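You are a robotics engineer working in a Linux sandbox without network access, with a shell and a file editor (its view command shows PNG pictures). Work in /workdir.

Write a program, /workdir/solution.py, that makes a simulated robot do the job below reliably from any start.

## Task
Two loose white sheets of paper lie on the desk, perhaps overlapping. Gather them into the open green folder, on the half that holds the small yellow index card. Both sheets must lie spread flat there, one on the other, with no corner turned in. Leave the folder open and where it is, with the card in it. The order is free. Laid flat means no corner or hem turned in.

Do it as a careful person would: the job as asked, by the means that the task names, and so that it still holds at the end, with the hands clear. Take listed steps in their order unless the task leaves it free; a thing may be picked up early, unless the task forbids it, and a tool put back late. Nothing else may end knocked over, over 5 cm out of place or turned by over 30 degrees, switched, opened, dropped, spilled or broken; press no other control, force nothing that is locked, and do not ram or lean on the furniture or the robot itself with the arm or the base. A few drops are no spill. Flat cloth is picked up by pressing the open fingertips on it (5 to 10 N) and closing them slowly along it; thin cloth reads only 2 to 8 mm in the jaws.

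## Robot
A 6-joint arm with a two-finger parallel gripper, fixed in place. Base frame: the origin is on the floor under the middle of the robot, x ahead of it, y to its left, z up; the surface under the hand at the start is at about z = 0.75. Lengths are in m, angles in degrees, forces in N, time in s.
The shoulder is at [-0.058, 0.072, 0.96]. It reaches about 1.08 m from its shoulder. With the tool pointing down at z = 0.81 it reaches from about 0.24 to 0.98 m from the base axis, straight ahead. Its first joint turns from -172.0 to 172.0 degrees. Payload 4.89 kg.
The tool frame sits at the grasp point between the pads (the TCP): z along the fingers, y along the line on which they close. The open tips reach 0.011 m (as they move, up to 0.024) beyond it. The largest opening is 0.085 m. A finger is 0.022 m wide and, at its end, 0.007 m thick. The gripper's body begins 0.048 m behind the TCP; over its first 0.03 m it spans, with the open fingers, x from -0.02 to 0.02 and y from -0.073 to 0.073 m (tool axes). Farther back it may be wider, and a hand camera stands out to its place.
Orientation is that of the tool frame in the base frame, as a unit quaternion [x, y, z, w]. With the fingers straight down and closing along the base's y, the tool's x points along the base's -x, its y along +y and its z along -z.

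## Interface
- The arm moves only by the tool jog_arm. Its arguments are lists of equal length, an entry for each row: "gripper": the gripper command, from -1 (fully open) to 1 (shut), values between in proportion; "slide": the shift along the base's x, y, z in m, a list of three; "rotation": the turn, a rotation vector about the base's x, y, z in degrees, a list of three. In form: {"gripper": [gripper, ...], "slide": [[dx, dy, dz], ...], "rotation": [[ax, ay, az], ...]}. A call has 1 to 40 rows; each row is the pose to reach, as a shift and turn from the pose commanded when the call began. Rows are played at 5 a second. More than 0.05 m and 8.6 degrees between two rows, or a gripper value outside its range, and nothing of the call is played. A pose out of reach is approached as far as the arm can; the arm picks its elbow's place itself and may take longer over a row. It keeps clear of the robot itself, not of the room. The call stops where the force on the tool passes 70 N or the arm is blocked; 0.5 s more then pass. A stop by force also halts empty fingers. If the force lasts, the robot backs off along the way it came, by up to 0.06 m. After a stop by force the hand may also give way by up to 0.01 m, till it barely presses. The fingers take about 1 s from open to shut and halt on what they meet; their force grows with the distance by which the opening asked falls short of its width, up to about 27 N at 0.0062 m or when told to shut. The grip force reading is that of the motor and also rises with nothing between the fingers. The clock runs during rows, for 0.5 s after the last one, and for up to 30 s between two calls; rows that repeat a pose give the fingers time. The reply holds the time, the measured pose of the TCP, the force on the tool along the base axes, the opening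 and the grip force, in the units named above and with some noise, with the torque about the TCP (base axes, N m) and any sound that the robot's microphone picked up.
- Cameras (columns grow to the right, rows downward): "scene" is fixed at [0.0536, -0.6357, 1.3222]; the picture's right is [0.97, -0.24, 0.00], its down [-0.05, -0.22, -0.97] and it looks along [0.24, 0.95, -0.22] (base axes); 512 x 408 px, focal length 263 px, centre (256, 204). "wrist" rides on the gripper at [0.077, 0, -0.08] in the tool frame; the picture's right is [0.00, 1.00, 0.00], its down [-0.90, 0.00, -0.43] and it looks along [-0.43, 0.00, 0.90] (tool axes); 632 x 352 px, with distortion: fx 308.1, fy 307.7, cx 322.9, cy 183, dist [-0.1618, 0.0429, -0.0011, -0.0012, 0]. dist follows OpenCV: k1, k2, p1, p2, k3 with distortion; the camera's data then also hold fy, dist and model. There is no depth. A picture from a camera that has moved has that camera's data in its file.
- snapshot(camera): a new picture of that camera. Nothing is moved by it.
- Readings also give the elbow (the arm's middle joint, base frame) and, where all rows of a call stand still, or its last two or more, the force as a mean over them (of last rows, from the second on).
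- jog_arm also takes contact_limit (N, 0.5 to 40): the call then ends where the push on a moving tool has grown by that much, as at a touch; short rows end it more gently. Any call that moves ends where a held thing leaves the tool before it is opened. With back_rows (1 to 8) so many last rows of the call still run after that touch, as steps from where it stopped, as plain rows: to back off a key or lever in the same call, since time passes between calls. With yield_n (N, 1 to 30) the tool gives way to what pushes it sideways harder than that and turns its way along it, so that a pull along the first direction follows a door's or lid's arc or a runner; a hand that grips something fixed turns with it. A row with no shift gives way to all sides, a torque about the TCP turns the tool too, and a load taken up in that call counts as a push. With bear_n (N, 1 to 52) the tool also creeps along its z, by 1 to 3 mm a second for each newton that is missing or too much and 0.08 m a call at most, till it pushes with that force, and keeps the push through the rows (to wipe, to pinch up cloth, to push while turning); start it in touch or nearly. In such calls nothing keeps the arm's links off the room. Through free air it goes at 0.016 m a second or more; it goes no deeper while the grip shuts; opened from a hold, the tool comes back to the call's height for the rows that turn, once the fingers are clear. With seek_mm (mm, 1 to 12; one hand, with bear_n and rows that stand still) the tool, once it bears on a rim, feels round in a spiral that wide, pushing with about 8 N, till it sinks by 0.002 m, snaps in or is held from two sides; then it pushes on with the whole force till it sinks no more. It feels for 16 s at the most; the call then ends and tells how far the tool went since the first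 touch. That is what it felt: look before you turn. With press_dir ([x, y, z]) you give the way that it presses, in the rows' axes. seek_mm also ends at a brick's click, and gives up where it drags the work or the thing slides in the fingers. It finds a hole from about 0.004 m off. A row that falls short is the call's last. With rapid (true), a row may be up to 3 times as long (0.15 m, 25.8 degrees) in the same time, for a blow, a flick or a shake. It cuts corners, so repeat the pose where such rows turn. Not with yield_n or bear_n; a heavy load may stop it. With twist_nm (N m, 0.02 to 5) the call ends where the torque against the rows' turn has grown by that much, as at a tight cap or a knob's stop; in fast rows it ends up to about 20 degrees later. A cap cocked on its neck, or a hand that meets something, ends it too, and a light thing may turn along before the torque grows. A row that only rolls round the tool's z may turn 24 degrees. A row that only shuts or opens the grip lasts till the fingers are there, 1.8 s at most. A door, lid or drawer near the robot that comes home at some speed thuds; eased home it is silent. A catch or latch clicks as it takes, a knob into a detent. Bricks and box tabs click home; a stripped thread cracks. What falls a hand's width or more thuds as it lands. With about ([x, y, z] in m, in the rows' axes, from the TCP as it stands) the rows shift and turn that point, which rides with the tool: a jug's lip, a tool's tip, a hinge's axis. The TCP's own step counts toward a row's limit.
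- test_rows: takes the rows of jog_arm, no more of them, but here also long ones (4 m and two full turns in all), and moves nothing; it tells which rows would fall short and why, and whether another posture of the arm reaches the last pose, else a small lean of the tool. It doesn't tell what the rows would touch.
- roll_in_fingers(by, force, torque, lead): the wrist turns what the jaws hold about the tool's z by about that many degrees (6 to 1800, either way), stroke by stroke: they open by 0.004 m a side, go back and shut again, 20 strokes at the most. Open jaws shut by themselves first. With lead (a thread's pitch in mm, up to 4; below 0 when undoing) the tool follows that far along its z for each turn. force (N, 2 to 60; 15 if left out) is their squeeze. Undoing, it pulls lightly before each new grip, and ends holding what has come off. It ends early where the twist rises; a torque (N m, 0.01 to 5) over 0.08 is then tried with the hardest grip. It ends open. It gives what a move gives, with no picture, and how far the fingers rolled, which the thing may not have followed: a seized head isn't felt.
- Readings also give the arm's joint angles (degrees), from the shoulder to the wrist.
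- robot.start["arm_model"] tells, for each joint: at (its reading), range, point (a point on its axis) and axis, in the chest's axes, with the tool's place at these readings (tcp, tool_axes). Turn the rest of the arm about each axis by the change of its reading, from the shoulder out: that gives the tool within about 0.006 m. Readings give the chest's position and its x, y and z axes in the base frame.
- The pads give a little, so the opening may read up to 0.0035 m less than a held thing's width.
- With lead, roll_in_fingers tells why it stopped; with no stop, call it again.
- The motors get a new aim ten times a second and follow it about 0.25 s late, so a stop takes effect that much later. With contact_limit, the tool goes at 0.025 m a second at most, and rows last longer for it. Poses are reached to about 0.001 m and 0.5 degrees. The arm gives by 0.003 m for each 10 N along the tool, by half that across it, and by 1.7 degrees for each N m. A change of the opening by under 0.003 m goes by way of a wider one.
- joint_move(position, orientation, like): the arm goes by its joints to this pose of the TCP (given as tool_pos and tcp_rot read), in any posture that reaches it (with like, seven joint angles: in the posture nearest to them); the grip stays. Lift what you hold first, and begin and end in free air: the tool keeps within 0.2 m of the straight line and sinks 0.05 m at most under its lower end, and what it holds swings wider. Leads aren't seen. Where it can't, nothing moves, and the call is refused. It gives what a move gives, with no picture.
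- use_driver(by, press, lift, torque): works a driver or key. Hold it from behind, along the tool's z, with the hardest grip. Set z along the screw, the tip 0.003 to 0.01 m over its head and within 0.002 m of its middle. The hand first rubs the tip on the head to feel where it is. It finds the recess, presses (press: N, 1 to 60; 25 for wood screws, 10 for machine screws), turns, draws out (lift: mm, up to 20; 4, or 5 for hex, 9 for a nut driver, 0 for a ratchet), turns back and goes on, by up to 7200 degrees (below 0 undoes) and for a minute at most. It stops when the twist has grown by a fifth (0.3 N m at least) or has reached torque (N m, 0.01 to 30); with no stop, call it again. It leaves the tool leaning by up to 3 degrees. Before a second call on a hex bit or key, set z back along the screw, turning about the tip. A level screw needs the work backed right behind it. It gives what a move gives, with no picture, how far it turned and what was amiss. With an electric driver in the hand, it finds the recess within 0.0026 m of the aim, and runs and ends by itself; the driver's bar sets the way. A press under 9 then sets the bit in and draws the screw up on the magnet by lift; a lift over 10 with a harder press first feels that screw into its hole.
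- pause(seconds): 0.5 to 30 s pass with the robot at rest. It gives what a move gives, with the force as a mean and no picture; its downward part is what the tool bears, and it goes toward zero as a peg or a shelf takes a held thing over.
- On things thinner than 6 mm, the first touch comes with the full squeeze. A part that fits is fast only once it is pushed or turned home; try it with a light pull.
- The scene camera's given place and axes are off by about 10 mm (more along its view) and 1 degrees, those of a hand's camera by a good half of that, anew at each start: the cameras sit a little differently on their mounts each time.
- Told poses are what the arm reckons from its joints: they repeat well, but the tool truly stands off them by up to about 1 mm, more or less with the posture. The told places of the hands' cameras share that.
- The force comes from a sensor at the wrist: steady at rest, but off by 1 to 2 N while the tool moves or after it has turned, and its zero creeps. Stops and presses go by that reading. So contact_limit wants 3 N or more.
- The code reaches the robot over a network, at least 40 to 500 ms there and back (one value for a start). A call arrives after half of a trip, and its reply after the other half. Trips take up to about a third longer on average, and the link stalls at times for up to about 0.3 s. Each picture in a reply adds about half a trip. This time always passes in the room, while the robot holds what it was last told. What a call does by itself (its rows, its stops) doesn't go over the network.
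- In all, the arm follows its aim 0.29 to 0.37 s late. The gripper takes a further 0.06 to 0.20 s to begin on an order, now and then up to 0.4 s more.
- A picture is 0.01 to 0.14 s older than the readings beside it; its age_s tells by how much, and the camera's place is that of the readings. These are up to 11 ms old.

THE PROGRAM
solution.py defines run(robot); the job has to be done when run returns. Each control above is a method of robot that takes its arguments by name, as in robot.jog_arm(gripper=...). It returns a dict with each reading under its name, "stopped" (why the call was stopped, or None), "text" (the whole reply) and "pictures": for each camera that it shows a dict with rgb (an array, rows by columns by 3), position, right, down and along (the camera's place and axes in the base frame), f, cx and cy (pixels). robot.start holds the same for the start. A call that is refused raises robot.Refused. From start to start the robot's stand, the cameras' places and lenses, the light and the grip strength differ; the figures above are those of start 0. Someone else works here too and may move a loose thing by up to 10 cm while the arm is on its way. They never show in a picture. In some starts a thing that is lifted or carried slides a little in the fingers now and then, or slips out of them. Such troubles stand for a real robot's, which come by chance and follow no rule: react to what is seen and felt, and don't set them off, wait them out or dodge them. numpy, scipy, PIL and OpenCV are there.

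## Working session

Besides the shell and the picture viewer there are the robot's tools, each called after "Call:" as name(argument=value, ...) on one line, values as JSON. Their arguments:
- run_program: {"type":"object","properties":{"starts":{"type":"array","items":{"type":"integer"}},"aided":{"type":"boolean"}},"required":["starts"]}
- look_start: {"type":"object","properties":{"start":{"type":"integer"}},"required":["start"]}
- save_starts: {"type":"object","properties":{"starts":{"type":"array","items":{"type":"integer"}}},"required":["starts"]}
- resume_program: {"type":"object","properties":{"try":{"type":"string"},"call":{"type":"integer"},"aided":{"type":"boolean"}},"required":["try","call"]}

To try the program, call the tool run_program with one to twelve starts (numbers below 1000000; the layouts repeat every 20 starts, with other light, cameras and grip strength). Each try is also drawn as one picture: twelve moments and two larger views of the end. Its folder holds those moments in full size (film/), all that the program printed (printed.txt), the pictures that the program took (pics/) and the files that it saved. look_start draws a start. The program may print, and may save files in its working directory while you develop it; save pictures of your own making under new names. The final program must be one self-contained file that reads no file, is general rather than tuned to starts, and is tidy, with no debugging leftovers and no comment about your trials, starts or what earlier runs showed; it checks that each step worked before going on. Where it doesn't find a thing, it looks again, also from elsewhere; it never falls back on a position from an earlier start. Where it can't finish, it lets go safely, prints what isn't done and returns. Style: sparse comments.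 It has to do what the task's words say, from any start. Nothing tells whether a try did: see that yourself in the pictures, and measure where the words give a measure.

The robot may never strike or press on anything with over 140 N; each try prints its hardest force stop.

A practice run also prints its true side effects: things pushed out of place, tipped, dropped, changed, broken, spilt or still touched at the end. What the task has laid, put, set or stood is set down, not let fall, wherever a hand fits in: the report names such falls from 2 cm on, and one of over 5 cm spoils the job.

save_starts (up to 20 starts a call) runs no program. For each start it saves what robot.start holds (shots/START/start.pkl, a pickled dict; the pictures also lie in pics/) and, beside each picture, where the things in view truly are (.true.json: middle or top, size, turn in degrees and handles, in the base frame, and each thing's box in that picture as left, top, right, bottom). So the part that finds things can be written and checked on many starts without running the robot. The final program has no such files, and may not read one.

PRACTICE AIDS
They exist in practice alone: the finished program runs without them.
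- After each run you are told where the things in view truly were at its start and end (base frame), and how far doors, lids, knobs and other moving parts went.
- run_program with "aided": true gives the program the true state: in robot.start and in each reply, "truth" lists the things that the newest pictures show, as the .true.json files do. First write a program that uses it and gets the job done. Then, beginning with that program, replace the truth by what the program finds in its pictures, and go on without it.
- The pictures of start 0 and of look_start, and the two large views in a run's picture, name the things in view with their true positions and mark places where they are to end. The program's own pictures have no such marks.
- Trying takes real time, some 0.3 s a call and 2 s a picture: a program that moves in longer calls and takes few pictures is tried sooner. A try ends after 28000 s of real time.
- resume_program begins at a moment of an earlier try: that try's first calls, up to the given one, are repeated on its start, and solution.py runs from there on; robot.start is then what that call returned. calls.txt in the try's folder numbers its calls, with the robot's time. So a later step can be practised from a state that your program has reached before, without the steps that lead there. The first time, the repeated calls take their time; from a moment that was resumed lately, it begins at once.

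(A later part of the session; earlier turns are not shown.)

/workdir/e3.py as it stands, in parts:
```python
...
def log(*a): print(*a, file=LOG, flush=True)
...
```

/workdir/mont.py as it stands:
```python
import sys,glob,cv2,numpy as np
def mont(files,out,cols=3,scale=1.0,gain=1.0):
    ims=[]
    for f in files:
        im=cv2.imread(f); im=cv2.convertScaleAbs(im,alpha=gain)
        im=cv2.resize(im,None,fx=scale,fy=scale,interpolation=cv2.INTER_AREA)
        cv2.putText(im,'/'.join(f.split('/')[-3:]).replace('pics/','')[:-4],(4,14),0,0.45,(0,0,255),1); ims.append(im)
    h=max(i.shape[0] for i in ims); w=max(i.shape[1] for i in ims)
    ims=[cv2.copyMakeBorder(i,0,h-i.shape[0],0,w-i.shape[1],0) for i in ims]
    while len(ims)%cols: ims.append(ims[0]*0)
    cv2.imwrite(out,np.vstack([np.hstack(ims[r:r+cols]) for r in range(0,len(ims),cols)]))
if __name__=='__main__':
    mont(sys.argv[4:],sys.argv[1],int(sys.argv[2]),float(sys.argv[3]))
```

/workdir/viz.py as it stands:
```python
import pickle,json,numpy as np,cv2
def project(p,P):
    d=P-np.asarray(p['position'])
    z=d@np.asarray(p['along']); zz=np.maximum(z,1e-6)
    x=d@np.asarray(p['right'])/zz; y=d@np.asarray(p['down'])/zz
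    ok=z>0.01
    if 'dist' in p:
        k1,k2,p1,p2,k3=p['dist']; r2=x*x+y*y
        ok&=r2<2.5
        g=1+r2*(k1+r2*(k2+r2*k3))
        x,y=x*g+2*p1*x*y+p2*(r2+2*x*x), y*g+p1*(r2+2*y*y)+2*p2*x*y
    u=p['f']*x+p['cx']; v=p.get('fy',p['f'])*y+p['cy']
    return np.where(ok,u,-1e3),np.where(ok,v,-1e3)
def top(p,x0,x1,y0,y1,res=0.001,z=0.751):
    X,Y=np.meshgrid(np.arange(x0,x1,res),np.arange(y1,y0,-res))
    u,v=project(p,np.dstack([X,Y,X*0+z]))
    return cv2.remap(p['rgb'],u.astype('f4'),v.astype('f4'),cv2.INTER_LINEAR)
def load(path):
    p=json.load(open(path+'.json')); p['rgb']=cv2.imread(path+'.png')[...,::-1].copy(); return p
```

```bash
cd /workdir; for s in 2 16 5; do echo == $s; grep -E "^   (overhang|shut|entry|down|back|laid|nudged)|^(down|nudge)" runs/004_start$s/log.txt | sed 's/ | fold.*-19.0//; s/ j \[.*//; s/ op 1.00//g'| cut -c1-150; done; python3 mont.py pics/a.png 4 0.7 $(ls runs/004_start5/pics/*wrist.png | sed -n '2,25p')
```

```text
== 2
   overhang | sheet 0.5530 -0.0727 -44.9 top 0.752 | sheet 0.7730 0.3053 61.7 top 0.751
   shut | sheet 0.5563 -0.0695 -45.3 top 0.786 op 0.99 | sheet 0.7730 0.3053 61.7 top 0.751
   entry | sheet 0.5547 0.5302 -110.2 top 0.805 op 0.97 | sheet 0.7920 0.2925 72.4 top 0.751 | card [0.372, 0.678, 0.752] -45.0
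down t=103.0 [0.2796, 0.7099, 0.7844] F [0.9, 6.7, -1.2] op 0.0017 34.5
   down | sheet 0.3770 0.6767 -109.5 top 0.781 | sheet 0.7920 0.2925 72.4 top 0.751 | card [0.372, 0.678, 0.752] -45.0
   back | sheet 0.3785 0.6760 -109.5 top 0.754 | sheet 0.7920 0.2925 72.4 top 0.751 | card [0.372, 0.678, 0.752] -45.0
   laid | sheet 0.3785 0.6760 -109.5 top 0.754 | sheet 0.7920 0.2925 72.4 top 0.751 | card [0.372, 0.678, 0.752] -45.0
nudge t=124.6 [0.3497, 0.5698, 0.774] F [-0.3, 1.0, 4.2] op 0.0423 0.1
   nudged | sheet 0.3843 0.6640 -106.3 top 0.754 | sheet 0.7920 0.2925 72.4 top 0.751 | card [0.372, 0.678, 0.752] -45.0
nudge t=135.6 [0.3293, 0.5968, 0.774] F [1.1, -1.2, 4.6] op 0.0423 0.6
   nudged | sheet 0.3770 0.6752 -109.7 top 0.754 | sheet 0.7920 0.2925 72.4 top 0.751 | card [0.372, 0.679, 0.752] -45.0
   laid2 | sheet 0.3770 0.6752 -109.7 top 0.754 | sheet 0.7920 0.2925 72.4 top 0.751 | card [0.372, 0.679, 0.752] -45.0
   overhang | sheet 0.3770 0.6752 -109.7 top 0.754 | sheet 0.5515 -0.0735 -44.2 top 0.752
   shut | sheet 0.3770 0.6752 -109.7 top 0.754 | sheet 0.5548 -0.0692 -44.9 top 0.787
   entry | sheet 0.3770 0.6752 -109.7 top 0.754 | sheet 0.5557 0.5308 -110.6 top 0.804 op 0.97 | card [0.372, 0.679, 0.752] -45.0
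down t=221.1 [0.2804, 0.71, 0.7842] F [1.2, 6.1, -0.6] op 0.0017 34.0
   down | sheet 0.3755 0.6757 -109.1 top 0.754 | sheet 0.3780 0.6785 -109.5 top 0.780 | card [0.372, 0.679, 0.752] -45.0
   back | sheet 0.3755 0.6757 -109.1 top 0.754 | sheet 0.3775 0.6790 -109.5 top 0.755 | card [0.372, 0.679, 0.752] -45.0
   laid | sheet 0.3755 0.6757 -109.1 top 0.754 | sheet 0.3775 0.6790 -109.5 top 0.755 | card [0.372, 0.679, 0.752] -45.0
nudge t=242.9 [0.3505, 0.5698, 0.7743] F [0.3, 0.3, 3.5] op 0.042 0.4
   nudged | sheet 0.3822 0.6635 -106.1 top 0.754 | sheet 0.3840 0.6665 -106.6 top 0.755 | card [0.372, 0.679, 0.752] -45.0
nudge t=253.8 [0.3283, 0.5971, 0.7742] F [0.6, -0.6, 2.4] op 0.042 0.4
   nudged | sheet 0.3758 0.6740 -109.6 top 0.754 | sheet 0.3780 0.6772 -109.9 top 0.755 | card [0.372, 0.679, 0.752] -45.0
   laid2 | sheet 0.3758 0.6740 -109.6 top 0.754 | sheet 0.3780 0.6772 -109.9 top 0.755 | card [0.372, 0.679, 0.752] -45.0
== 16
   overhang | sheet 0.5530 -0.0727 -44.7 top 0.752 | sheet 0.7705 0.3110 55.8 top 0.751
   shut | sheet 0.5560 -0.0687 -45.2 top 0.786 | sheet 0.7705 0.3110 55.8 top 0.751
   entry | sheet 0.5545 0.5288 -110.9 top 0.804 op 0.97 | sheet 0.7525 0.3995 -0.6 top 0.751 | card [0.372, 0.678, 0.752] -45.0
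down t=94.8 [0.2797, 0.7099, 0.7851] F [2.5, 4.4, 1.7] op 0.0015 20.5
   down | sheet 0.3770 0.6757 -109.5 top 0.781 | sheet 0.7485 0.4025 -1.7 top 0.751 | card [0.372, 0.678, 0.752] -45.0
   back | sheet 0.3788 0.6750 -109.8 top 0.754 | sheet 0.7485 0.4025 -1.7 top 0.751 | card [0.372, 0.678, 0.752] -45.0
   laid | sheet 0.3788 0.6750 -109.8 top 0.754 | sheet 0.7485 0.4025 -1.7 top 0.751 | card [0.372, 0.678, 0.752] -45.0
nudge t=115.2 [0.3496, 0.57, 0.7738] F [-1.0, 1.0, 3.9] op 0.0423 0.2
   nudged | sheet 0.3840 0.6630 -106.2 top 0.754 | sheet 0.7485 0.4025 -1.7 top 0.751 | card [0.372, 0.678, 0.752] -45.0
nudge t=125.3 [0.3291, 0.5968, 0.7739] F [0.2, -0.5, 1.9] op 0.0423 0.1
   nudged | sheet 0.3790 0.6745 -109.9 top 0.754 | sheet 0.7485 0.4025 -1.7 top 0.751 | card [0.372, 0.679, 0.752] -45.0
   laid2 | sheet 0.3790 0.6745 -109.9 top 0.754 | sheet 0.7485 0.4025 -1.7 top 0.751 | card [0.372, 0.679, 0.752] -45.0
   overhang | sheet 0.3790 0.6745 -109.9 top 0.754 | sheet 0.5528 -0.0730 -44.0 top 0.755
   shut | sheet 0.3790 0.6745 -109.9 top 0.754 | sheet 0.5550 -0.0698 -44.4 top 0.787
   entry | sheet 0.3790 0.6745 -109.9 top 0.754 | sheet 0.5535 0.5302 -109.9 top 0.805 op 0.97 | card [0.372, 0.679, 0.752] -45.0
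down t=208.7 [0.2795, 0.7103, 0.7843] F [2.8, 4.6, 1.5] op 0.0015 21.2
   down | sheet 0.3775 0.6750 -109.5 top 0.754 | sheet 0.3755 0.6767 -109.3 top 0.781 | card [0.372, 0.679, 0.752] -45.0
   back | sheet 0.3775 0.6750 -109.5 top 0.754 | sheet 0.3765 0.6767 -109.5 top 0.758 | card [0.372, 0.679, 0.752] -45.0
   laid | sheet 0.3775 0.6750 -109.5 top 0.754 | sheet 0.3765 0.6767 -109.5 top 0.758 | card [0.372, 0.679, 0.752] -45.0
nudge t=228.7 [0.349, 0.57, 0.7742] F [-0.8, 1.0, 2.5] op 0.042 0.1
   nudged | sheet 0.3830 0.6630 -106.4 top 0.754 | sheet 0.3815 0.6647 -106.4 top 0.758 | card [0.372, 0.678, 0.752] -45.0
nudge t=238.8 [0.3293, 0.5973, 0.7741] F [0.6, -0.8, 2.4] op 0.042 0.1
   nudged | sheet 0.3770 0.6745 -109.7 top 0.754 | sheet 0.3755 0.6757 -109.7 top 0.758 | card [0.372, 0.679, 0.752] -45.0
   laid2 | sheet 0.3770 0.6745 -109.7 top 0.754 | sheet 0.3755 0.6757 -109.7 top 0.758 | card [0.372, 0.679, 0.752] -45.0
== 5
   overhang | sheet 0.5540 -0.0717 -44.9 top 0.752 | sheet 0.7480 0.2730 73.8 top 0.751
   shut | sheet 0.5570 -0.0682 -45.5 top 0.786 op 0.99 | sheet 0.7480 0.2730 73.8 top 0.751
   entry | sheet 0.5547 0.5298 -110.2 top 0.804 op 0.98 | sheet 0.7662 0.2993 69.8 top 0.751 | card [0.372, 0.679, 0.752] -45.0
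down t=97.9 [0.2797, 0.7107, 0.7842] F [0.0, 1.1, -2.8] op 0.0016 31.2
   down | sheet 0.3780 0.6765 -109.5 top 0.780 | sheet 0.7662 0.2993 69.8 top 0.751 | card [0.372, 0.679, 0.752] -45.0
   back | sheet 0.3778 0.6763 -109.6 top 0.754 | sheet 0.7662 0.2993 69.8 top 0.751 | card [0.372, 0.679, 0.752] -45.0
   laid | sheet 0.3778 0.6763 -109.6 top 0.754 | sheet 0.7662 0.2993 69.8 top 0.751 | card [0.372, 0.679, 0.752] -45.0
nudge t=118.5 [0.349, 0.5699, 0.7742] F [-0.5, 0.8, 2.2] op 0.0429 0.2
   nudged | sheet 0.3835 0.6643 -106.4 top 0.754 | sheet 0.7662 0.2993 69.8 top 0.751 | card [0.372, 0.679, 0.752] -45.0
nudge t=129.1 [0.329, 0.5985, 0.774] F [0.1, -0.8, 2.7] op 0.0429 0.4
   nudged | sheet 0.3775 0.6755 -110.1 top 0.754 | sheet 0.7662 0.2993 69.8 top 0.751 | card [0.372, 0.679, 0.752] -45.0
   laid2 | sheet 0.3775 0.6755 -110.1 top 0.754 | sheet 0.7662 0.2993 69.8 top 0.751 | card [0.372, 0.679, 0.752] -45.0
   overhang | sheet 0.3775 0.6755 -110.1 top 0.754 | sheet 0.5515 -0.0735 -43.6 top 0.752
   shut | sheet 0.3775 0.6755 -110.1 top 0.754 | sheet 0.5545 -0.0700 -44.2 top 0.786
   entry | sheet 0.3775 0.6755 -110.1 top 0.754 | sheet 0.5557 0.5307 -110.4 top 0.804 op 0.97 | card [0.372, 0.679, 0.752] -45.0
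down t=212.0 [0.2809, 0.7112, 0.7839] F [-0.1, 1.2, -3.2] op 0.0016 30.3
   down | sheet 0.3765 0.6757 -109.7 top 0.754 | sheet 0.3780 0.6778 -109.5 top 0.780 | card [0.372, 0.679, 0.752] -45.0
   back | sheet 0.3765 0.6757 -109.7 top 0.754 | sheet 0.3780 0.6775 -109.7 top 0.755 | card [0.372, 0.679, 0.752] -45.0
   laid | sheet 0.3765 0.6757 -109.7 top 0.754 | sheet 0.3780 0.6775 -109.7 top 0.755 | card [0.372, 0.679, 0.752] -45.0
nudge t=232.8 [0.3502, 0.5709, 0.7742] F [-0.6, 1.1, 3.6] op 0.0429 0.2
   nudged | sheet 0.3825 0.6638 -106.4 top 0.754 | sheet 0.3835 0.6655 -106.4 top 0.755 | card [0.372, 0.679, 0.752] -45.0
nudge t=243.4 [0.3292, 0.5984, 0.7741] F [1.0, -1.5, 4.2] op 0.0429 0.8
   nudged | sheet 0.3755 0.6757 -109.1 top 0.754 | sheet 0.3770 0.6775 -109.0 top 0.755 | card [0.371, 0.68, 0.752] -45.0
   laid2 | sheet 0.3755 0.6757 -109.1 top 0.754 | sheet 0.3770 0.6775 -109.0 top 0.755 | card [0.371, 0.68, 0.752] -45.0
```

View /workdir/pics/a.png

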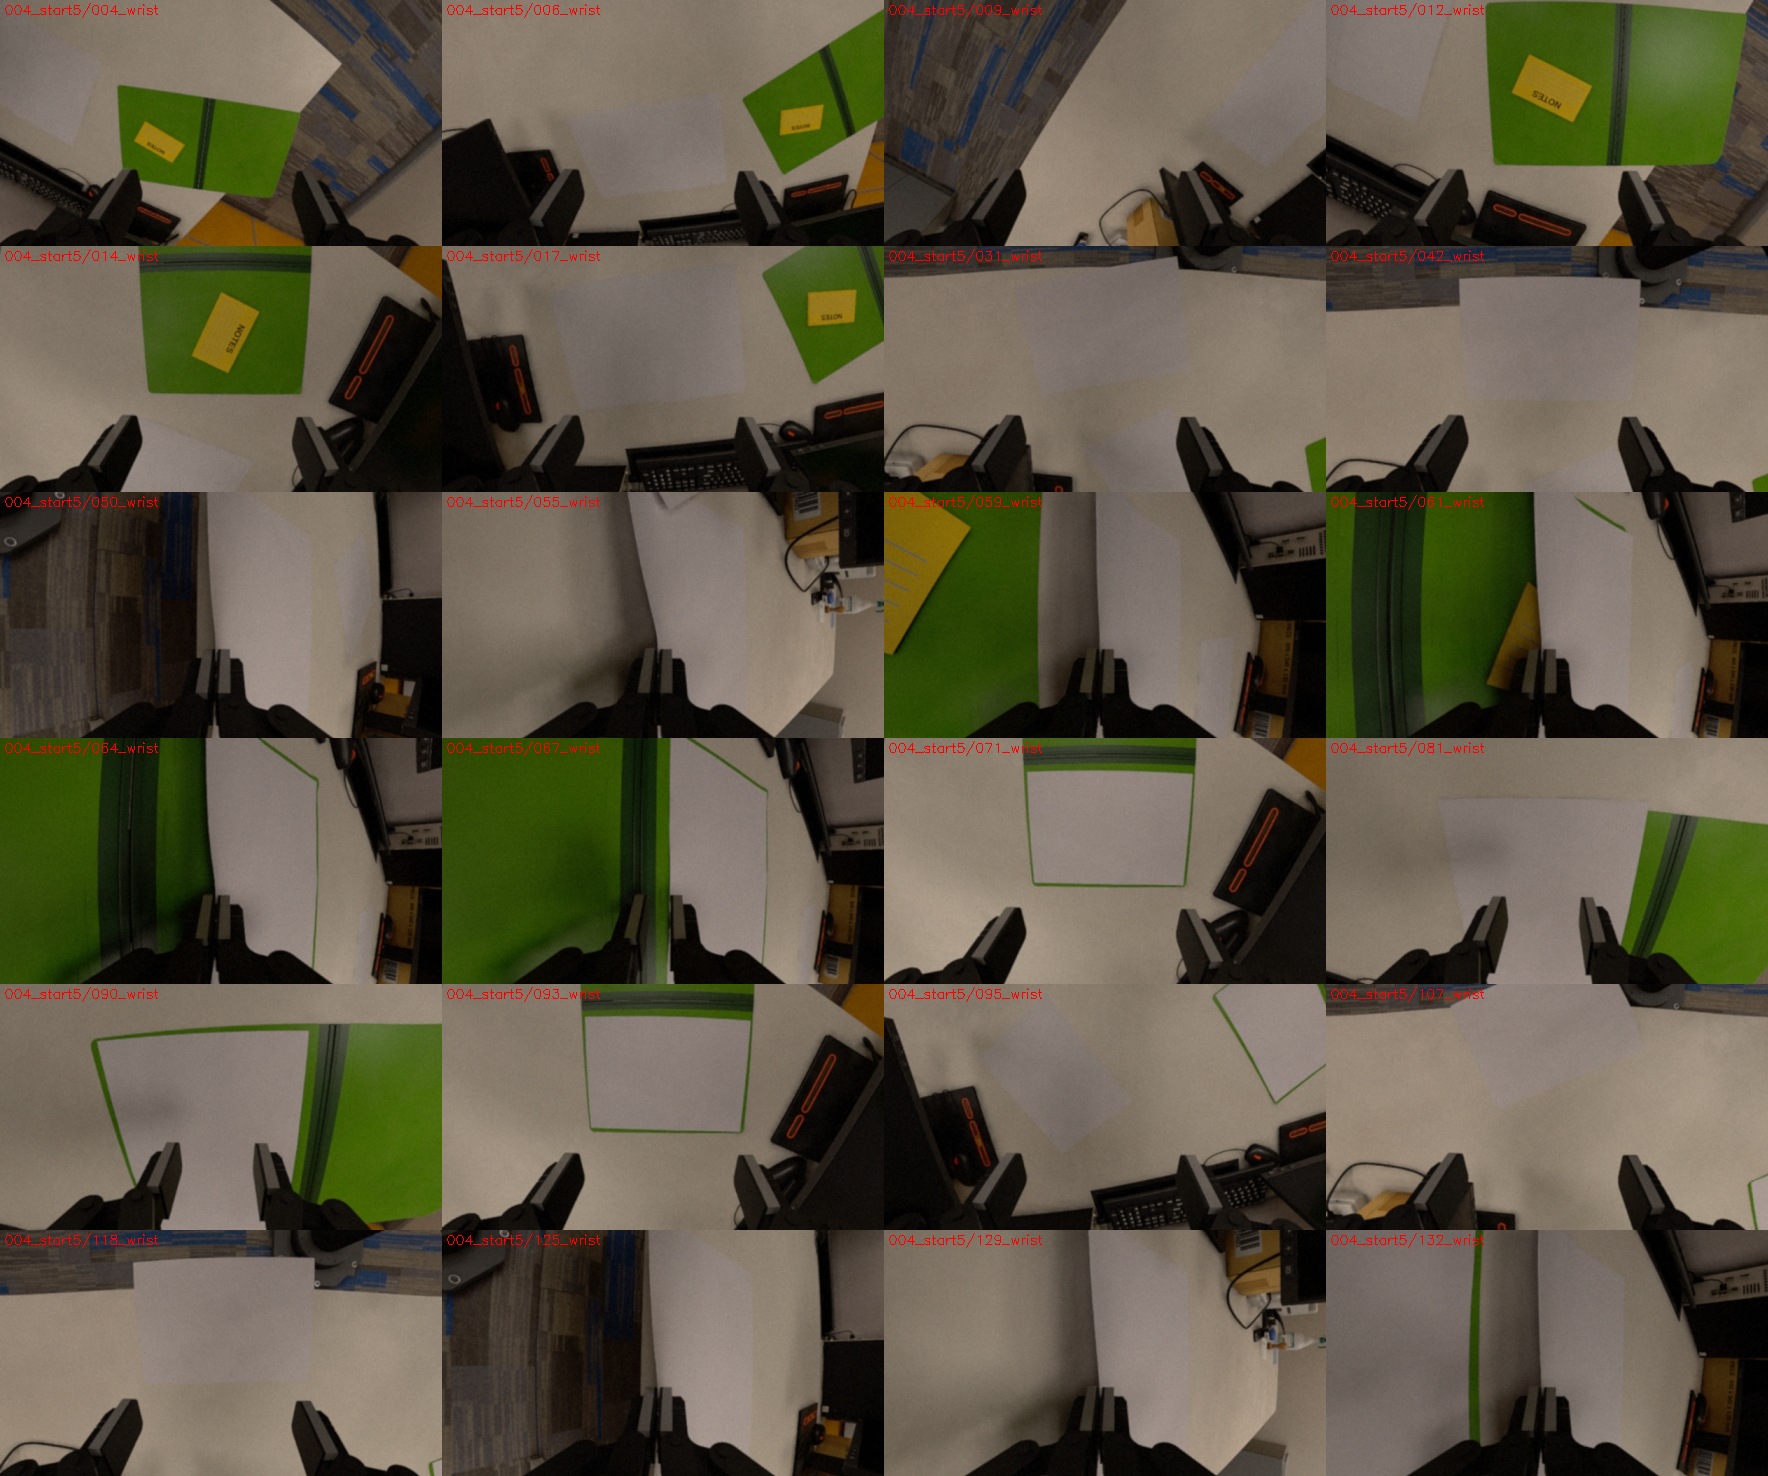

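```bash
cd /workdir; grep -E "^(touch|bear|drag)|staged" runs/004_start5/log.txt | sed 's/ | fold.*-19.0//; s/ j \[.*//' | cut -c1-120 | sed -n '1,5p;13,18p'; cat > col.py <<'E'
from viz import *
import glob
def at(p,P):
    u,v=project(p,np.array([P])); u,v=int(u[0]),int(v[0])
    if not(3<u<628 and 3<v<348): return None
    return p['rgb'][v-2:v+3,u-2:u+3].reshape(-1,3).mean(0).round().astype(int).tolist()
for s in (2,5,16,0,7,13):
    TR=pickle.load(open(f'runs/004_start{s}/tr.pkl','rb'))
    out=[]
    for tag,p,tr in TR[:8]:
        im=cv2.GaussianBlur(p['rgb'].astype('f4'),(0,0),1.5)+2
        L=np.log(im); c=L[...,2]-(L[...,0]+L[...,1])/2; lum=im.mean(2); neutral=im.max(2)<1.6*im.min(2)
        lev=np.percentile(lum[neutral],85); light=neutral&(lum>0.65*lev)
        out.append('%d/%.3f'%(lev,np.percentile(c[light],25)))
    print(s,out)
    tag,p,tr=TR[3]; F=np.array([t for t in tr if t['name']=='open folder'][0]['top']); u=np.array([.9455,-.3256,0]); v=np.array([.3256,.9455,0])
    print('    green',at(p,F+v*.11),'card',at(p,F+v*.015),'spine',at(p,F-u*.12),'gloss',at(p,F-u*.27-v*.07),'desk',at(p,F+u*.14+v*.1))
E
python3 col.py
```

```text
touch t=31.2 [0.5968, 0.4993, 0.7735] F [0.1, 0.1, 0.8] op 0.0429 0.2
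bear t=32.6 [0.5969, 0.4994, 0.7734] F [-0.7, 0.2, 4.2] op 0.0429 0.1
drag t=36.9 [0.4214, 0.2163, 0.7734] F [1.0, 0.7, 4.8] op 0.0429 0.8
drag t=41.3 [0.6167, -0.0088, 0.7731] F [-0.9, 2.5, 4.6] op 0.0425 0.7
   staged | sheet 0.5925 -0.0425 -34.4 top 0.751 op 1.00 | sheet 0.7480 0.2730 73.8 top 0.751 op 1.00
touch t=144.9 [0.6807, 0.37, 0.771] F [0.0, 0.8, 4.1] op 0.0441 0.1
bear t=146.3 [0.6804, 0.3702, 0.7712] F [-0.2, 0.2, 3.9] op 0.0437 0.0
drag t=150.6 [0.5734, 0.0638, 0.7713] F [1.6, 2.6, 5.7] op 0.0441 1.1
drag t=155.7 [0.6165, -0.0087, 0.7724] F [0.0, 4.2, 4.9] op 0.0437 1.2
   staged | sheet 0.3775 0.6755 -110.1 top 0.754 op 1.00 | sheet 0.5415 -0.0902 -23.0 top 0.753 op 1.00
touch t=167.7 [0.5417, -0.0904, 0.7729] F [-0.6, 0.0, 1.0] op 0.0425 0.3
2 ['149/-0.186', '135/-0.189', '128/-0.195', '132/-0.195', '130/-0.190', '126/-0.189', '139/-0.190', '129/-0.192']
    green [59, 91, 3] card [138, 110, 17] spine [53, 62, 42] gloss [105, 128, 69] desk [129, 118, 102]
5 ['129/-0.185', '127/-0.185', '124/-0.190', '124/-0.192', '131/-0.187', '118/-0.186', '125/-0.187', '132/-0.187']
    green [58, 90, 4] card [145, 116, 21] spine [47, 54, 36] gloss [98, 119, 64] desk [131, 118, 103]
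16 ['197/-0.136', '195/-0.138', '190/-0.142', '193/-0.140', '189/-0.138', '175/-0.138', '182/-0.140', '181/-0.142']
    green [87, 133, 8] card [215, 178, 41] spine [75, 88, 66] gloss [147, 183, 106] desk [187, 175, 156]
0 ['174/-0.197', '165/-0.193', '172/-0.195', '150/-0.201', '176/-0.192', '156/-0.193', '153/-0.197', '152/-0.198']
    green [72, 107, 6] card [179, 145, 33] spine [67, 74, 54] gloss [130, 154, 90] desk [153, 138, 120]
7 ['151/-0.157', '154/-0.156', '154/-0.160', '140/-0.164', '149/-0.158', '138/-0.157', '147/-0.160', '149/-0.159']
    green [60, 96, 3] card [162, 135, 25] spine [63, 75, 50] gloss [109, 135, 75] desk [137, 128, 112]
13 ['149/-0.193', '144/-0.195', '139/-0.200', '127/-0.203', '148/-0.197', '126/-0.196', '147/-0.197', '146/-0.197']
    green [52, 82, 3] card [125, 101, 18] spine [54, 63, 40] gloss [94, 115, 60] desk [124, 114, 97]
```

```bash
cd /workdir; cat > p1_vision.py <<'E'
"""Gather two loose sheets into the open folder, on the half that holds the index card.

Pinching creases paper, so each sheet is slid over the desk's edge, taken by the overhang
and drawn onto the folder with that edge lifted. A flat thing's pose is (x, y, heading);
a sheet's heading runs along its short side, the folder's from its spine towards the card.
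"""
from itertools import combinations_with_replacement

import cv2
import numpy as np
from scipy import ndimage
from scipy.optimize import least_squares
from scipy.spatial.transform import Rotation

UP = np.array([0.0, 0.0, 1.0])
DESK_Z = 0.75
SHEET = np.array([0.105, 0.1485])  # half sides of A4
PAPER_TINT = 0.042  # paper is bluer than the desk by about twice this, in log colour
HIDDEN, OTHER, DESK, PAPER, GREEN, CARD = range(6)


class Trouble(Exception):
    """A step did not work; the desk has to be looked at afresh."""


# ---------- plane geometry ----------

def unit(heading):
    return np.array([np.cos(np.radians(heading)), np.sin(np.radians(heading))])


def heading_of(vector):
    return np.degrees(np.arctan2(vector[1], vector[0]))


def nearest_angle(angle, reference, period=360.0):
    return reference + (angle - reference + period / 2) % period - period / 2


def axes(pose):
    return np.array([unit(pose[2]), unit(pose[2] + 90)])


def to_local(pose, points):
    return (np.asarray(points)[..., :2] - pose[:2]) @ axes(pose).T


def to_world(pose, points):
    return np.asarray(points) @ axes(pose) + pose[:2]


def shifted(pose, along=0.0, across=0.0, turn=0.0):
    return np.append(to_world(pose, [along, across]), pose[2] + turn)


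def outside(pose, half, points):
    """Signed distance of points from a rectangle, negative inside."""
    return (np.abs(to_local(pose, points)) - half).max(-1)


def corners(pose, half=SHEET):
    return to_world(pose, np.array([[1, 1], [-1, 1], [-1, -1], [1, -1]]) * half)


def apart(a, b):
    """How far the corners of a sheet at pose a are from those of one at pose b."""
    b = np.append(b[:2], nearest_angle(b[2], a[2], 180))
    return np.linalg.norm(corners(a) - corners(b), axis=1).max()


def grid(centre, reach, step):
    ticks = np.arange(-reach, reach + step / 2, step)
    return np.dstack(np.meshgrid(ticks, ticks)) + centre[:2]


def robust_fit(residuals, start, scales=(0.008, 0.003, 0.001), step=None):
    for scale in scales:
        start = least_squares(residuals, start, loss='cauchy', f_scale=scale, x_scale=step, max_nfev=40).x
    return start


# ---------- pictures ----------

def opened(mask, size):
    kernel = cv2.getStructuringElement(cv2.MORPH_ELLIPSE, (size, size))
    return cv2.morphologyEx(mask.astype(np.uint8), cv2.MORPH_OPEN, kernel) > 0


def grown(mask, by):
    kernel = cv2.getStructuringElement(cv2.MORPH_ELLIPSE, (2 * by + 1, 2 * by + 1))
    return cv2.dilate(mask.astype(np.uint8), kernel) > 0


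def sample(image, pixels):
    return ndimage.map_coordinates(image, [pixels[..., 1], pixels[..., 0]], order=1, mode='nearest')


class View:
    """A wrist picture with its pixels sorted into desk, paper, folder and card."""

    def __init__(self, picture, tool_pos, tool_rot, opening, mount):
        self.mount = mount  # shared correction of the camera's place and axes, in the camera's frame
        self.position = np.array(picture['position'], float)
        self.frame = np.array([picture[k] for k in ('right', 'down', 'along')], float).T
        self.lens = np.array([[picture['f'], 0, picture['cx']],
                              [0, picture.get('fy', picture['f']), picture['cy']], [0, 0, 1]])
        self.dist = np.array(picture.get('dist', np.zeros(5)), float)
        self.rgb = np.asarray(picture['rgb'], np.float32)
        self.labels = self.classify(self.finger_mask(tool_pos, tool_rot, opening))

    def rays(self, pixels):
        if not len(pixels):
            return np.zeros((0, 3))
        flat = cv2.undistortPointsIter(np.asarray(pixels, float).reshape(-1, 1, 2), self.lens, self.dist,
                                       None, None, (cv2.TERM_CRITERIA_COUNT, 20, 0))[:, 0]
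        return np.column_stack([flat, np.ones(len(flat))])

    def camera(self, mount=None):
        mount = self.mount if mount is None else mount
        return self.position + self.frame @ mount[:3], self.frame @ Rotation.from_rotvec(mount[3:]).as_matrix()

    def on_desk(self, rays, height=0.001, mount=None):
        position, frame = self.camera(mount)
        ways = rays @ frame.T
        return position[:2] + ways[:, :2] * ((position[2] - DESK_Z - height) / np.maximum(-ways[:, 2], 0.02))[:, None]

    def labels_at(self, points):
        position, frame = self.camera()
        seen = (np.insert(points, 2, DESK_Z, axis=-1) - position) @ frame
        x, y = np.moveaxis(seen[..., :2] / np.maximum(seen[..., 2:], 1e-3), -1, 0)
        k1, k2, p1, p2, k3 = self.dist
        r2 = np.minimum(x * x + y * y, 4.0)
        gain = 1 + r2 * (k1 + r2 * (k2 + r2 * k3))
        col = self.lens[0, 0] * (x * gain + 2 * p1 * x * y + p2 * (r2 + 2 * x * x)) + self.lens[0, 2]
        row = self.lens[1, 1] * (y * gain + 2 * p2 * x * y + p1 * (r2 + 2 * y * y)) + self.lens[1, 2]
        found = ndimage.map_coordinates(self.labels, [row, col], order=0, cval=HIDDEN)
        return np.where(r2 < 3.0, found, HIDDEN)

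    def finger_mask(self, tool_pos, tool_rot, opening):
        rows, cols = self.rgb.shape[:2]
        pixels = np.dstack(np.meshgrid(np.arange(0, cols, 4), np.arange(0, rows, 4))) + 1.5
        ways = tool_rot.inv().apply(self.rays(pixels.reshape(-1, 2)) @ self.frame.T)
        origin = tool_rot.inv().apply(self.position - tool_pos)
        hit = np.zeros(len(ways), bool)
        for side in (-0.018, -0.006, 0.006, 0.018):
            _, y, z = (origin + ways * ((side - origin[0]) / np.minimum(ways[:, 0], -1e-3))[:, None]).T
            out = np.abs(y) - opening / 2
            hit |= (z < 0.036 - 0.15 * opening) & (out > -0.007) & (out < 0.026 + np.maximum(-z, 0))
        return cv2.resize(hit.reshape(pixels.shape[:2]).astype(np.uint8), (cols, rows)) > 0

    def classify(self, fingers):
        rgb = cv2.GaussianBlur(self.rgb, (0, 0), 1.0) + 2
        pale = (rgb.max(2) < 1.6 * rgb.min(2)) & ~fingers
        level = np.percentile(rgb.mean(2)[pale], 90) if pale.any() else 255.0
        light = opened(pale & (rgb.mean(2) > 0.6 * level), 7)
        log = np.log(cv2.GaussianBlur(rgb, (0, 0), 1.2))
        tint = log[..., 2] - log[..., :2].mean(2)
        labels = np.full(light.shape, OTHER, np.uint8)
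        core = ~grown(~light, 5)
        if core.any():
            desk_tint = np.percentile(tint[core], 15)
            desk_tint = np.median(tint[core & (tint < desk_tint + PAPER_TINT)])
            white = np.median(rgb[core & (np.abs(tint - desk_tint) < PAPER_TINT)], axis=0)
            r, g, b = np.moveaxis(rgb / white, -1, 0)
            green = (g > 1.15 * r) & (g > 1.15 * b) & (g > 0.15)
            paper = opened(light & (np.abs(tint - desk_tint - 2.5 * PAPER_TINT) < 1.5 * PAPER_TINT), 7)
            desk = light & (np.abs(tint - desk_tint) < PAPER_TINT)
            labels[desk & ~(grown(paper, 3) & grown(green, 3))] = DESK
            labels[paper] = PAPER
            labels[green] = GREEN
            labels[opened(~green & (g > 2.2 * b) & (g > 0.78 * r) & (g > 0.5), 3)] = CARD
        labels[fingers] = HIDDEN
        return labels

    def outline(self, mask, channels, beside=None):
        """Rays to the sub-pixel outline of a mask; each point uses the first channel with a clear step."""
        contours = cv2.findContours(mask.astype(np.uint8), cv2.RETR_EXTERNAL, cv2.CHAIN_APPROX_NONE)[0]
        contours = [c[:, 0].astype(float) for c in contours if len(c) > 60]
        if not contours:
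            return np.zeros((0, 3))
        points = np.vstack([ndimage.uniform_filter1d(c, 5, axis=0, mode='wrap')[::3] for c in contours])
        along = np.vstack([(np.roll(c, -6, 0) - np.roll(c, 6, 0))[::3] for c in contours])
        along /= np.linalg.norm(along, axis=1, keepdims=True) + 1e-9
        out = along[:, ::-1] * [-1, 1]
        rows, cols = mask.shape
        beyond = points + 6 * out
        keep = (beyond > 1).all(1) & (beyond < [cols - 2, rows - 2]).all(1)
        keep &= sample(grown(self.labels == HIDDEN, 3).astype(np.float32), points) == 0
        if beside is not None:
            keep &= sample(beside.astype(np.float32), beyond) > 0.5
        steps = np.arange(-5, 7.1, 0.5)
        pixels = (points[:, None, None] + out[:, None, None] * steps[:, None, None]
                  + along[:, None, None] * np.arange(-3, 4)[:, None])
        offset = np.full(len(points), np.nan)
        for image, least in channels:
            profile = sample(image, pixels).mean(2)
            peak = profile[:, :11].argmax(1)
            high = np.sort(profile[:, :11], 1)[:, -4:].mean(1)
            low = np.sort(profile[:, 11:], 1)[:, :4].mean(1)
            share = np.clip(((profile.T - low) / np.maximum(high - low, 1e-6) - 0.25) / 0.5, 0, 1).T
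            share[np.arange(len(steps)) < peak[:, None]] = 1
            clear = np.isnan(offset) & (high - low > least)
            offset[clear] = (steps[0] + 0.5 * (np.minimum.accumulate(share, 1).sum(1) - 0.5))[clear]
        keep &= ~np.isnan(offset)
        return self.rays((points + out * offset[:, None])[keep])

    def paper_outline(self):
        log = np.log(self.rgb + 2)
        blue = self.rgb[..., 2] / max(np.percentile(self.rgb[..., 2], 90), 1)
        return self.outline(self.labels == PAPER, [(blue, 0.22), (log[..., 2] - log[..., :2].mean(2), PAPER_TINT)])

    def folder_outline(self):
        r, g, b = np.moveaxis(self.rgb, -1, 0)
        mask = cv2.morphologyEx((self.labels >= GREEN).astype(np.uint8), cv2.MORPH_CLOSE, np.ones((5, 5)))
        return self.outline(mask, [(g - (r + b) / 2, 20)], beside=~grown(self.labels >= PAPER, 1))

    def card_outline(self):
        mask = ndimage.binary_fill_holes(self.labels == CARD)
        return self.outline(mask, [(self.rgb[..., 0] - self.rgb[..., 1], 20)], beside=self.labels == GREEN)

    def desk_outline(self):
        mask = grown(self.labels >= DESK, 2)
        mask = ~grown(~mask, 2)
        grey = self.rgb.mean(2)
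        return self.outline(opened(mask, 15), [(grey / max(np.percentile(grey, 90), 1), 0.15)])


def label_map(views, points):
    """Labels of desk points, each from the view that has it nearest below the camera."""
    labels = np.full(points.shape[:-1], HIDDEN, np.uint8)
    best = np.full(labels.shape, np.inf)
    for view in views:
        found = view.labels_at(points)
        rank = np.linalg.norm(points - view.position[:2], axis=-1) + 10 * (found == OTHER)
        better = (found != HIDDEN) & (rank < best)
        labels[better], best[better] = found[better], rank[better]
    return labels


# ---------- finding things ----------

def blobs(mask, points, least_area, step):
    """Bounding rectangles (pose, half sides) of the mask's blobs, long side first."""
    numbered, count = ndimage.label(mask)
    for number in 1 + np.flatnonzero(np.bincount(numbered.ravel())[1:] * step ** 2 > least_area):
        centre, size, angle = cv2.minAreaRect(points[numbered == number].astype(np.float32))
        yield np.array([*centre, angle + 90 * (size[1] > size[0])]), np.sort(size)[::-1] / 2


def find_folder(views, base):
    """Rough (pose, half sides) of the open folder and of the card in it, or None."""
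    step = 0.004
    points = grid(base, 1.2, step)
    labels = label_map(views, points)
    green = ndimage.binary_closing(labels >= GREEN, iterations=5)
    for folder, half in blobs(opened(green, 5), points, 0.09, step):
        inside = outside(folder, half, points) < 0
        if (labels[outside(folder, half + 0.01, points) < 0] == HIDDEN).mean() > 0.03 or green[inside].mean() < 0.6:
            continue
        for card in blobs(inside & ndimage.binary_closing(labels == CARD, iterations=2), points, 0.003, step):
            folder[2] += 180 * (to_local(folder, card[0])[0] < 0)
            return (folder, half), card
    return None


def fit_folder(view, guess, half):
    """Pose of the folder near the guess, or None where its outline isn't there."""
    points = view.on_desk(view.folder_outline())
    points = points[outside(guess, half, points) < 0.15]
    if len(points) < 80:
        return None
    pose = robust_fit(lambda p: outside(p, half, points), guess, (0.05, 0.01, 0.003, 0.001), [0.01, 0.01, 3])
    local = np.abs(to_local(pose, points)) - half
    on_edge = (np.abs(local) < 0.003) & (local.max(1) < 0.003)[:, None]
    return pose if on_edge.sum(0).min() > 20 and on_edge.any(1).mean() > 0.5 else None


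def calibrate(views, folder, card):
    """Camera correction, folder and card that make the views agree; None if they don't."""
    outlines = [(v, v.folder_outline(), v.card_outline()) for v in views]
    outlines = [(v, f[np.abs(outside(*folder, v.on_desk(f))) < 0.03], c[np.abs(outside(*card, v.on_desk(c))) < 0.03])
                for v, f, c in outlines]

    def gaps(x):
        return np.concatenate([g for v, f, c in outlines for g in (
            outside(x[6:9], x[9:11], v.on_desk(f, 0.001, x[:6])),
            outside(x[11:14], x[14:16], v.on_desk(c, 0.003, x[:6])))])

    step = np.array([0.005] * 3 + [0.009] * 3 + [0.01, 0.01, 3, 0.01, 0.01] * 2)
    x = robust_fit(lambda x: np.append(gaps(x), 0.0005 * x[:6] / step[:6]),
                   np.concatenate([np.zeros(6), *folder, *card]), step=step)
    if np.percentile(np.abs(gaps(x)), 75) > 0.0012 or (np.abs(x[:6]) > 4 * step[:6]).any():
        return None
    return x[:6], (x[6:9], x[9:11]), (x[11:14], x[14:16])


def find_front_edge(views, base):
    """The desk's edge that faces the robot: the pose of its point nearest the base, heading inward."""
    points = np.vstack([v.on_desk(v.desk_outline(), 0.0) for v in views]) - base
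    points = points[np.linalg.norm(points, axis=1) < 0.9]
    area = grid(base, 0.9, 0.02)
    surface = area[opened(label_map(views, area) >= DESK, 5)] - base
    if len(surface) < 100:
        return None
    best, votes = None, 40
    for heading in np.arange(0, 360, 1.0):
        depth, near = points @ unit(heading), np.percentile(surface @ unit(heading), 1)
        for offset in np.arange(near - 0.05, near + 0.01, 0.005) if near > 0.15 else ():
            count = (np.abs(depth - offset) < 0.006).sum()
            if count > votes:
                best, votes = np.array([offset, heading]), count
    if best is None:
        return None
    points = points[np.abs(points @ unit(best[1]) - best[0]) < 0.015]
    offset, heading = robust_fit(lambda p: points @ unit(p[1]) - p[0], best, (0.003, 0.001), [0.01, 1])
    return np.append(base + offset * unit(heading), nearest_angle(heading, 0))


def sheet_candidates(score, points, step):
    """Poses at which a sheet fits well into the paper and along its outline."""
    found = []
    window = grid(np.zeros(2), step * round(0.2 / step), step)
    for heading in np.arange(0, 180, 3.0):
        distance = outside(np.array([0, 0, heading]), SHEET, window)
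        kernel = np.where(distance < 0, 1.0, -0.7 * (distance < 0.012)).astype(np.float32)
        fit = cv2.filter2D(score, -1, kernel, borderType=cv2.BORDER_CONSTANT)
        peaks = (fit == ndimage.maximum_filter(fit, 7)) & (fit * step ** 2 > 0.02)
        found += [(f, np.append(p, heading)) for f, p in zip(fit[peaks], points[peaks])]
    kept = []
    for _, pose in sorted(found, key=lambda item: -item[0])[:400]:
        if len(kept) < 20 and all(apart(pose, other) > 0.03 for other in kept):
            kept.append(pose)
    return kept


def find_sheets(views, centre, guesses=()):
    """Two sheet poses whose union explains the paper in view, or None. Unseen sheets keep their guess."""
    step = 0.005
    points = grid(centre, 0.7, step)
    labels = label_map(views, points)
    paper, bare = labels == PAPER, np.isin(labels, (DESK, GREEN, CARD))
    score = (paper - 1.5 * bare).astype(np.float32)
    options = list(guesses) + sheet_candidates(score, points, step)
    if not options:
        return None
    covers = [outside(pose, SHEET, points) < 0 for pose in options]

    def merit(pair):
        price = sum(0.0008 for i in set(pair) if i >= len(guesses))
        return score[covers[pair[0]] | covers[pair[1]]].sum() * step ** 2 - price + 1e-4 * (pair[0] != pair[1])

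    pair = max(combinations_with_replacement(range(len(options)), 2), key=merit)
    start = np.concatenate([options[i] for i in pair])
    edge = np.vstack([v.on_desk(v.paper_outline()) for v in views])

    def gaps(x, at):
        return np.minimum(outside(x[:3], SHEET, at), outside(x[3:], SHEET, at))

    edge = edge[np.abs(gaps(start, edge)) < 0.03]
    steps = np.array([0.01, 0.01, 3] * 2)
    x = robust_fit(lambda x: np.append(gaps(x, edge), 0.0004 * (x - start) / steps), start, step=steps)
    distance = gaps(x, points)
    wrong = opened((paper & (distance > 0.006) & (distance < 0.08)) | (bare & (distance < -0.006)), 2)
    if len(edge) < 40 or wrong.sum() * step ** 2 > 0.0012:
        return None
    return [x[:3], x[3:]]


def seen_share(views, pose):
    points = to_world(pose, grid(np.zeros(2), 0.95, 0.1).reshape(-1, 2) * SHEET)
    return (label_map(views, points) == PAPER).mean()
E
cat > tv.py <<'E'
import pickle,sys,time
from p1_vision import *
PAL=np.array([[0,0,0],[70,70,70],[200,170,120],[255,255,255],[0,170,0],[255,220,0]],'u1')
def mk(p,mount,op=0.085):
    fr=np.array([p[k] for k in('right','down','along')]).T
    T=np.array([[0,1,0],[-0.9031,0,-0.4296],[-0.4296,0,0.9031]]).T
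    R=Rotation.from_matrix(fr@T.T); pos=np.array(p['position'])-R.apply([0.077,0,-0.08])
    return View(p,pos,R,op,mount)
def tpose(t):
    c=np.array(t['own_corners']); e=c[1]-c[0]+c[2]-c[3]
    return np.append(c.mean(0)[:2],heading_of(e))
def dbg(v):
    im=(0.45*v.rgb+0.55*PAL[v.labels]).astype('u1')
    for rays,col in((v.paper_outline(),(255,0,0)),(v.folder_outline(),(0,0,255)),(v.card_outline(),(255,0,255))):
        if len(rays):
            for q in cv2.projectPoints(rays,np.zeros(3),np.zeros(3),v.lens,v.dist)[0][:,0]: cv2.circle(im,(int(round(q[0])),int(round(q[1]))),1,col,-1)
    return im
def sheet_of(ims,cols,out,sc=0.75):
    ims=[cv2.resize(i,None,fx=sc,fy=sc,interpolation=cv2.INTER_AREA) for i in ims]
    while len(ims)%cols: ims.append(ims[0]*0)
    cv2.imwrite(out,np.vstack([np.hstack(ims[i:i+cols]) for i in range(0,len(ims),cols)])[...,::-1])
if __name__=='__main__':
    base=np.array([0.06,0]); ims=[]
    for s in (2,5,16,0,7,13):
        TR=pickle.load(open(f'runs/004_start{s}/tr.pkl','rb')); mount=np.zeros(6)
        t0=time.time()
        V=[mk(p,mount) for tag,p,tr in TR[:5]]
        F=[t for t in TR[3][2] if t['name']=='open folder'][0]
        f=find_folder(V[:3],base); print(s,'rough',f[0][0].round(3),f[0][1].round(3),f[1][1].round(3))
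        c=calibrate([V[0],V[1],V[3],V[4]],*f)
        mount[:]=c[0]; print('  mount',(c[0][:3]*1000).round(1),np.degrees(c[0][3:]).round(2),'folder',c[1][0].round(4),c[1][1].round(4),'true half centre in folder frame',to_local(c[1][0],F['top']).round(4),'card',c[2][0].round(4),c[2][1].round(4))
        print('  edge',find_front_edge(V[:3],base).round(4),'t',round(time.time()-t0,1))
        if s in (2,5,16):
          for k,(tag,p,tr) in enumerate(TR):
            if tag in('fan35','sheets','staged','overhang','laid','laid2'):
                v=mk(p,mount); T=[tpose(t) for t in tr if t['name']=='sheet of paper']
                r=find_sheets([v],v.position[:2],[] if tag=='fan35' else [t+[0.004,-0.003,1] for t in T])
                print('   ',tag,None if r is None else [(round(min(apart(t,x) for x in r)*1000,1),round(seen_share([v],t),2)) for t in T], (fit_folder(v,c[1][0],c[1][1])-c[1][0]).round(4) if 'laid' in tag else '')
        if s in(5,16): ims+=[dbg(mk(TR[k][1],mount,0.085 if k not in(10,) else 0)) for k in (0,1,2,3,7,10,14,17)]
    sheet_of(ims,4,'pics/a.png')
E
python3 tv.py
```

```text
Traceback (most recent call last):
  File "/workdir/tv.py", line 29, in <module>
    f=find_folder(V[:3],base); print(s,'rough',f[0][0].round(3),f[0][1].round(3),f[1][1].round(3))
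                                               ~^^^
TypeError: 'NoneType' object is not subscriptable
```

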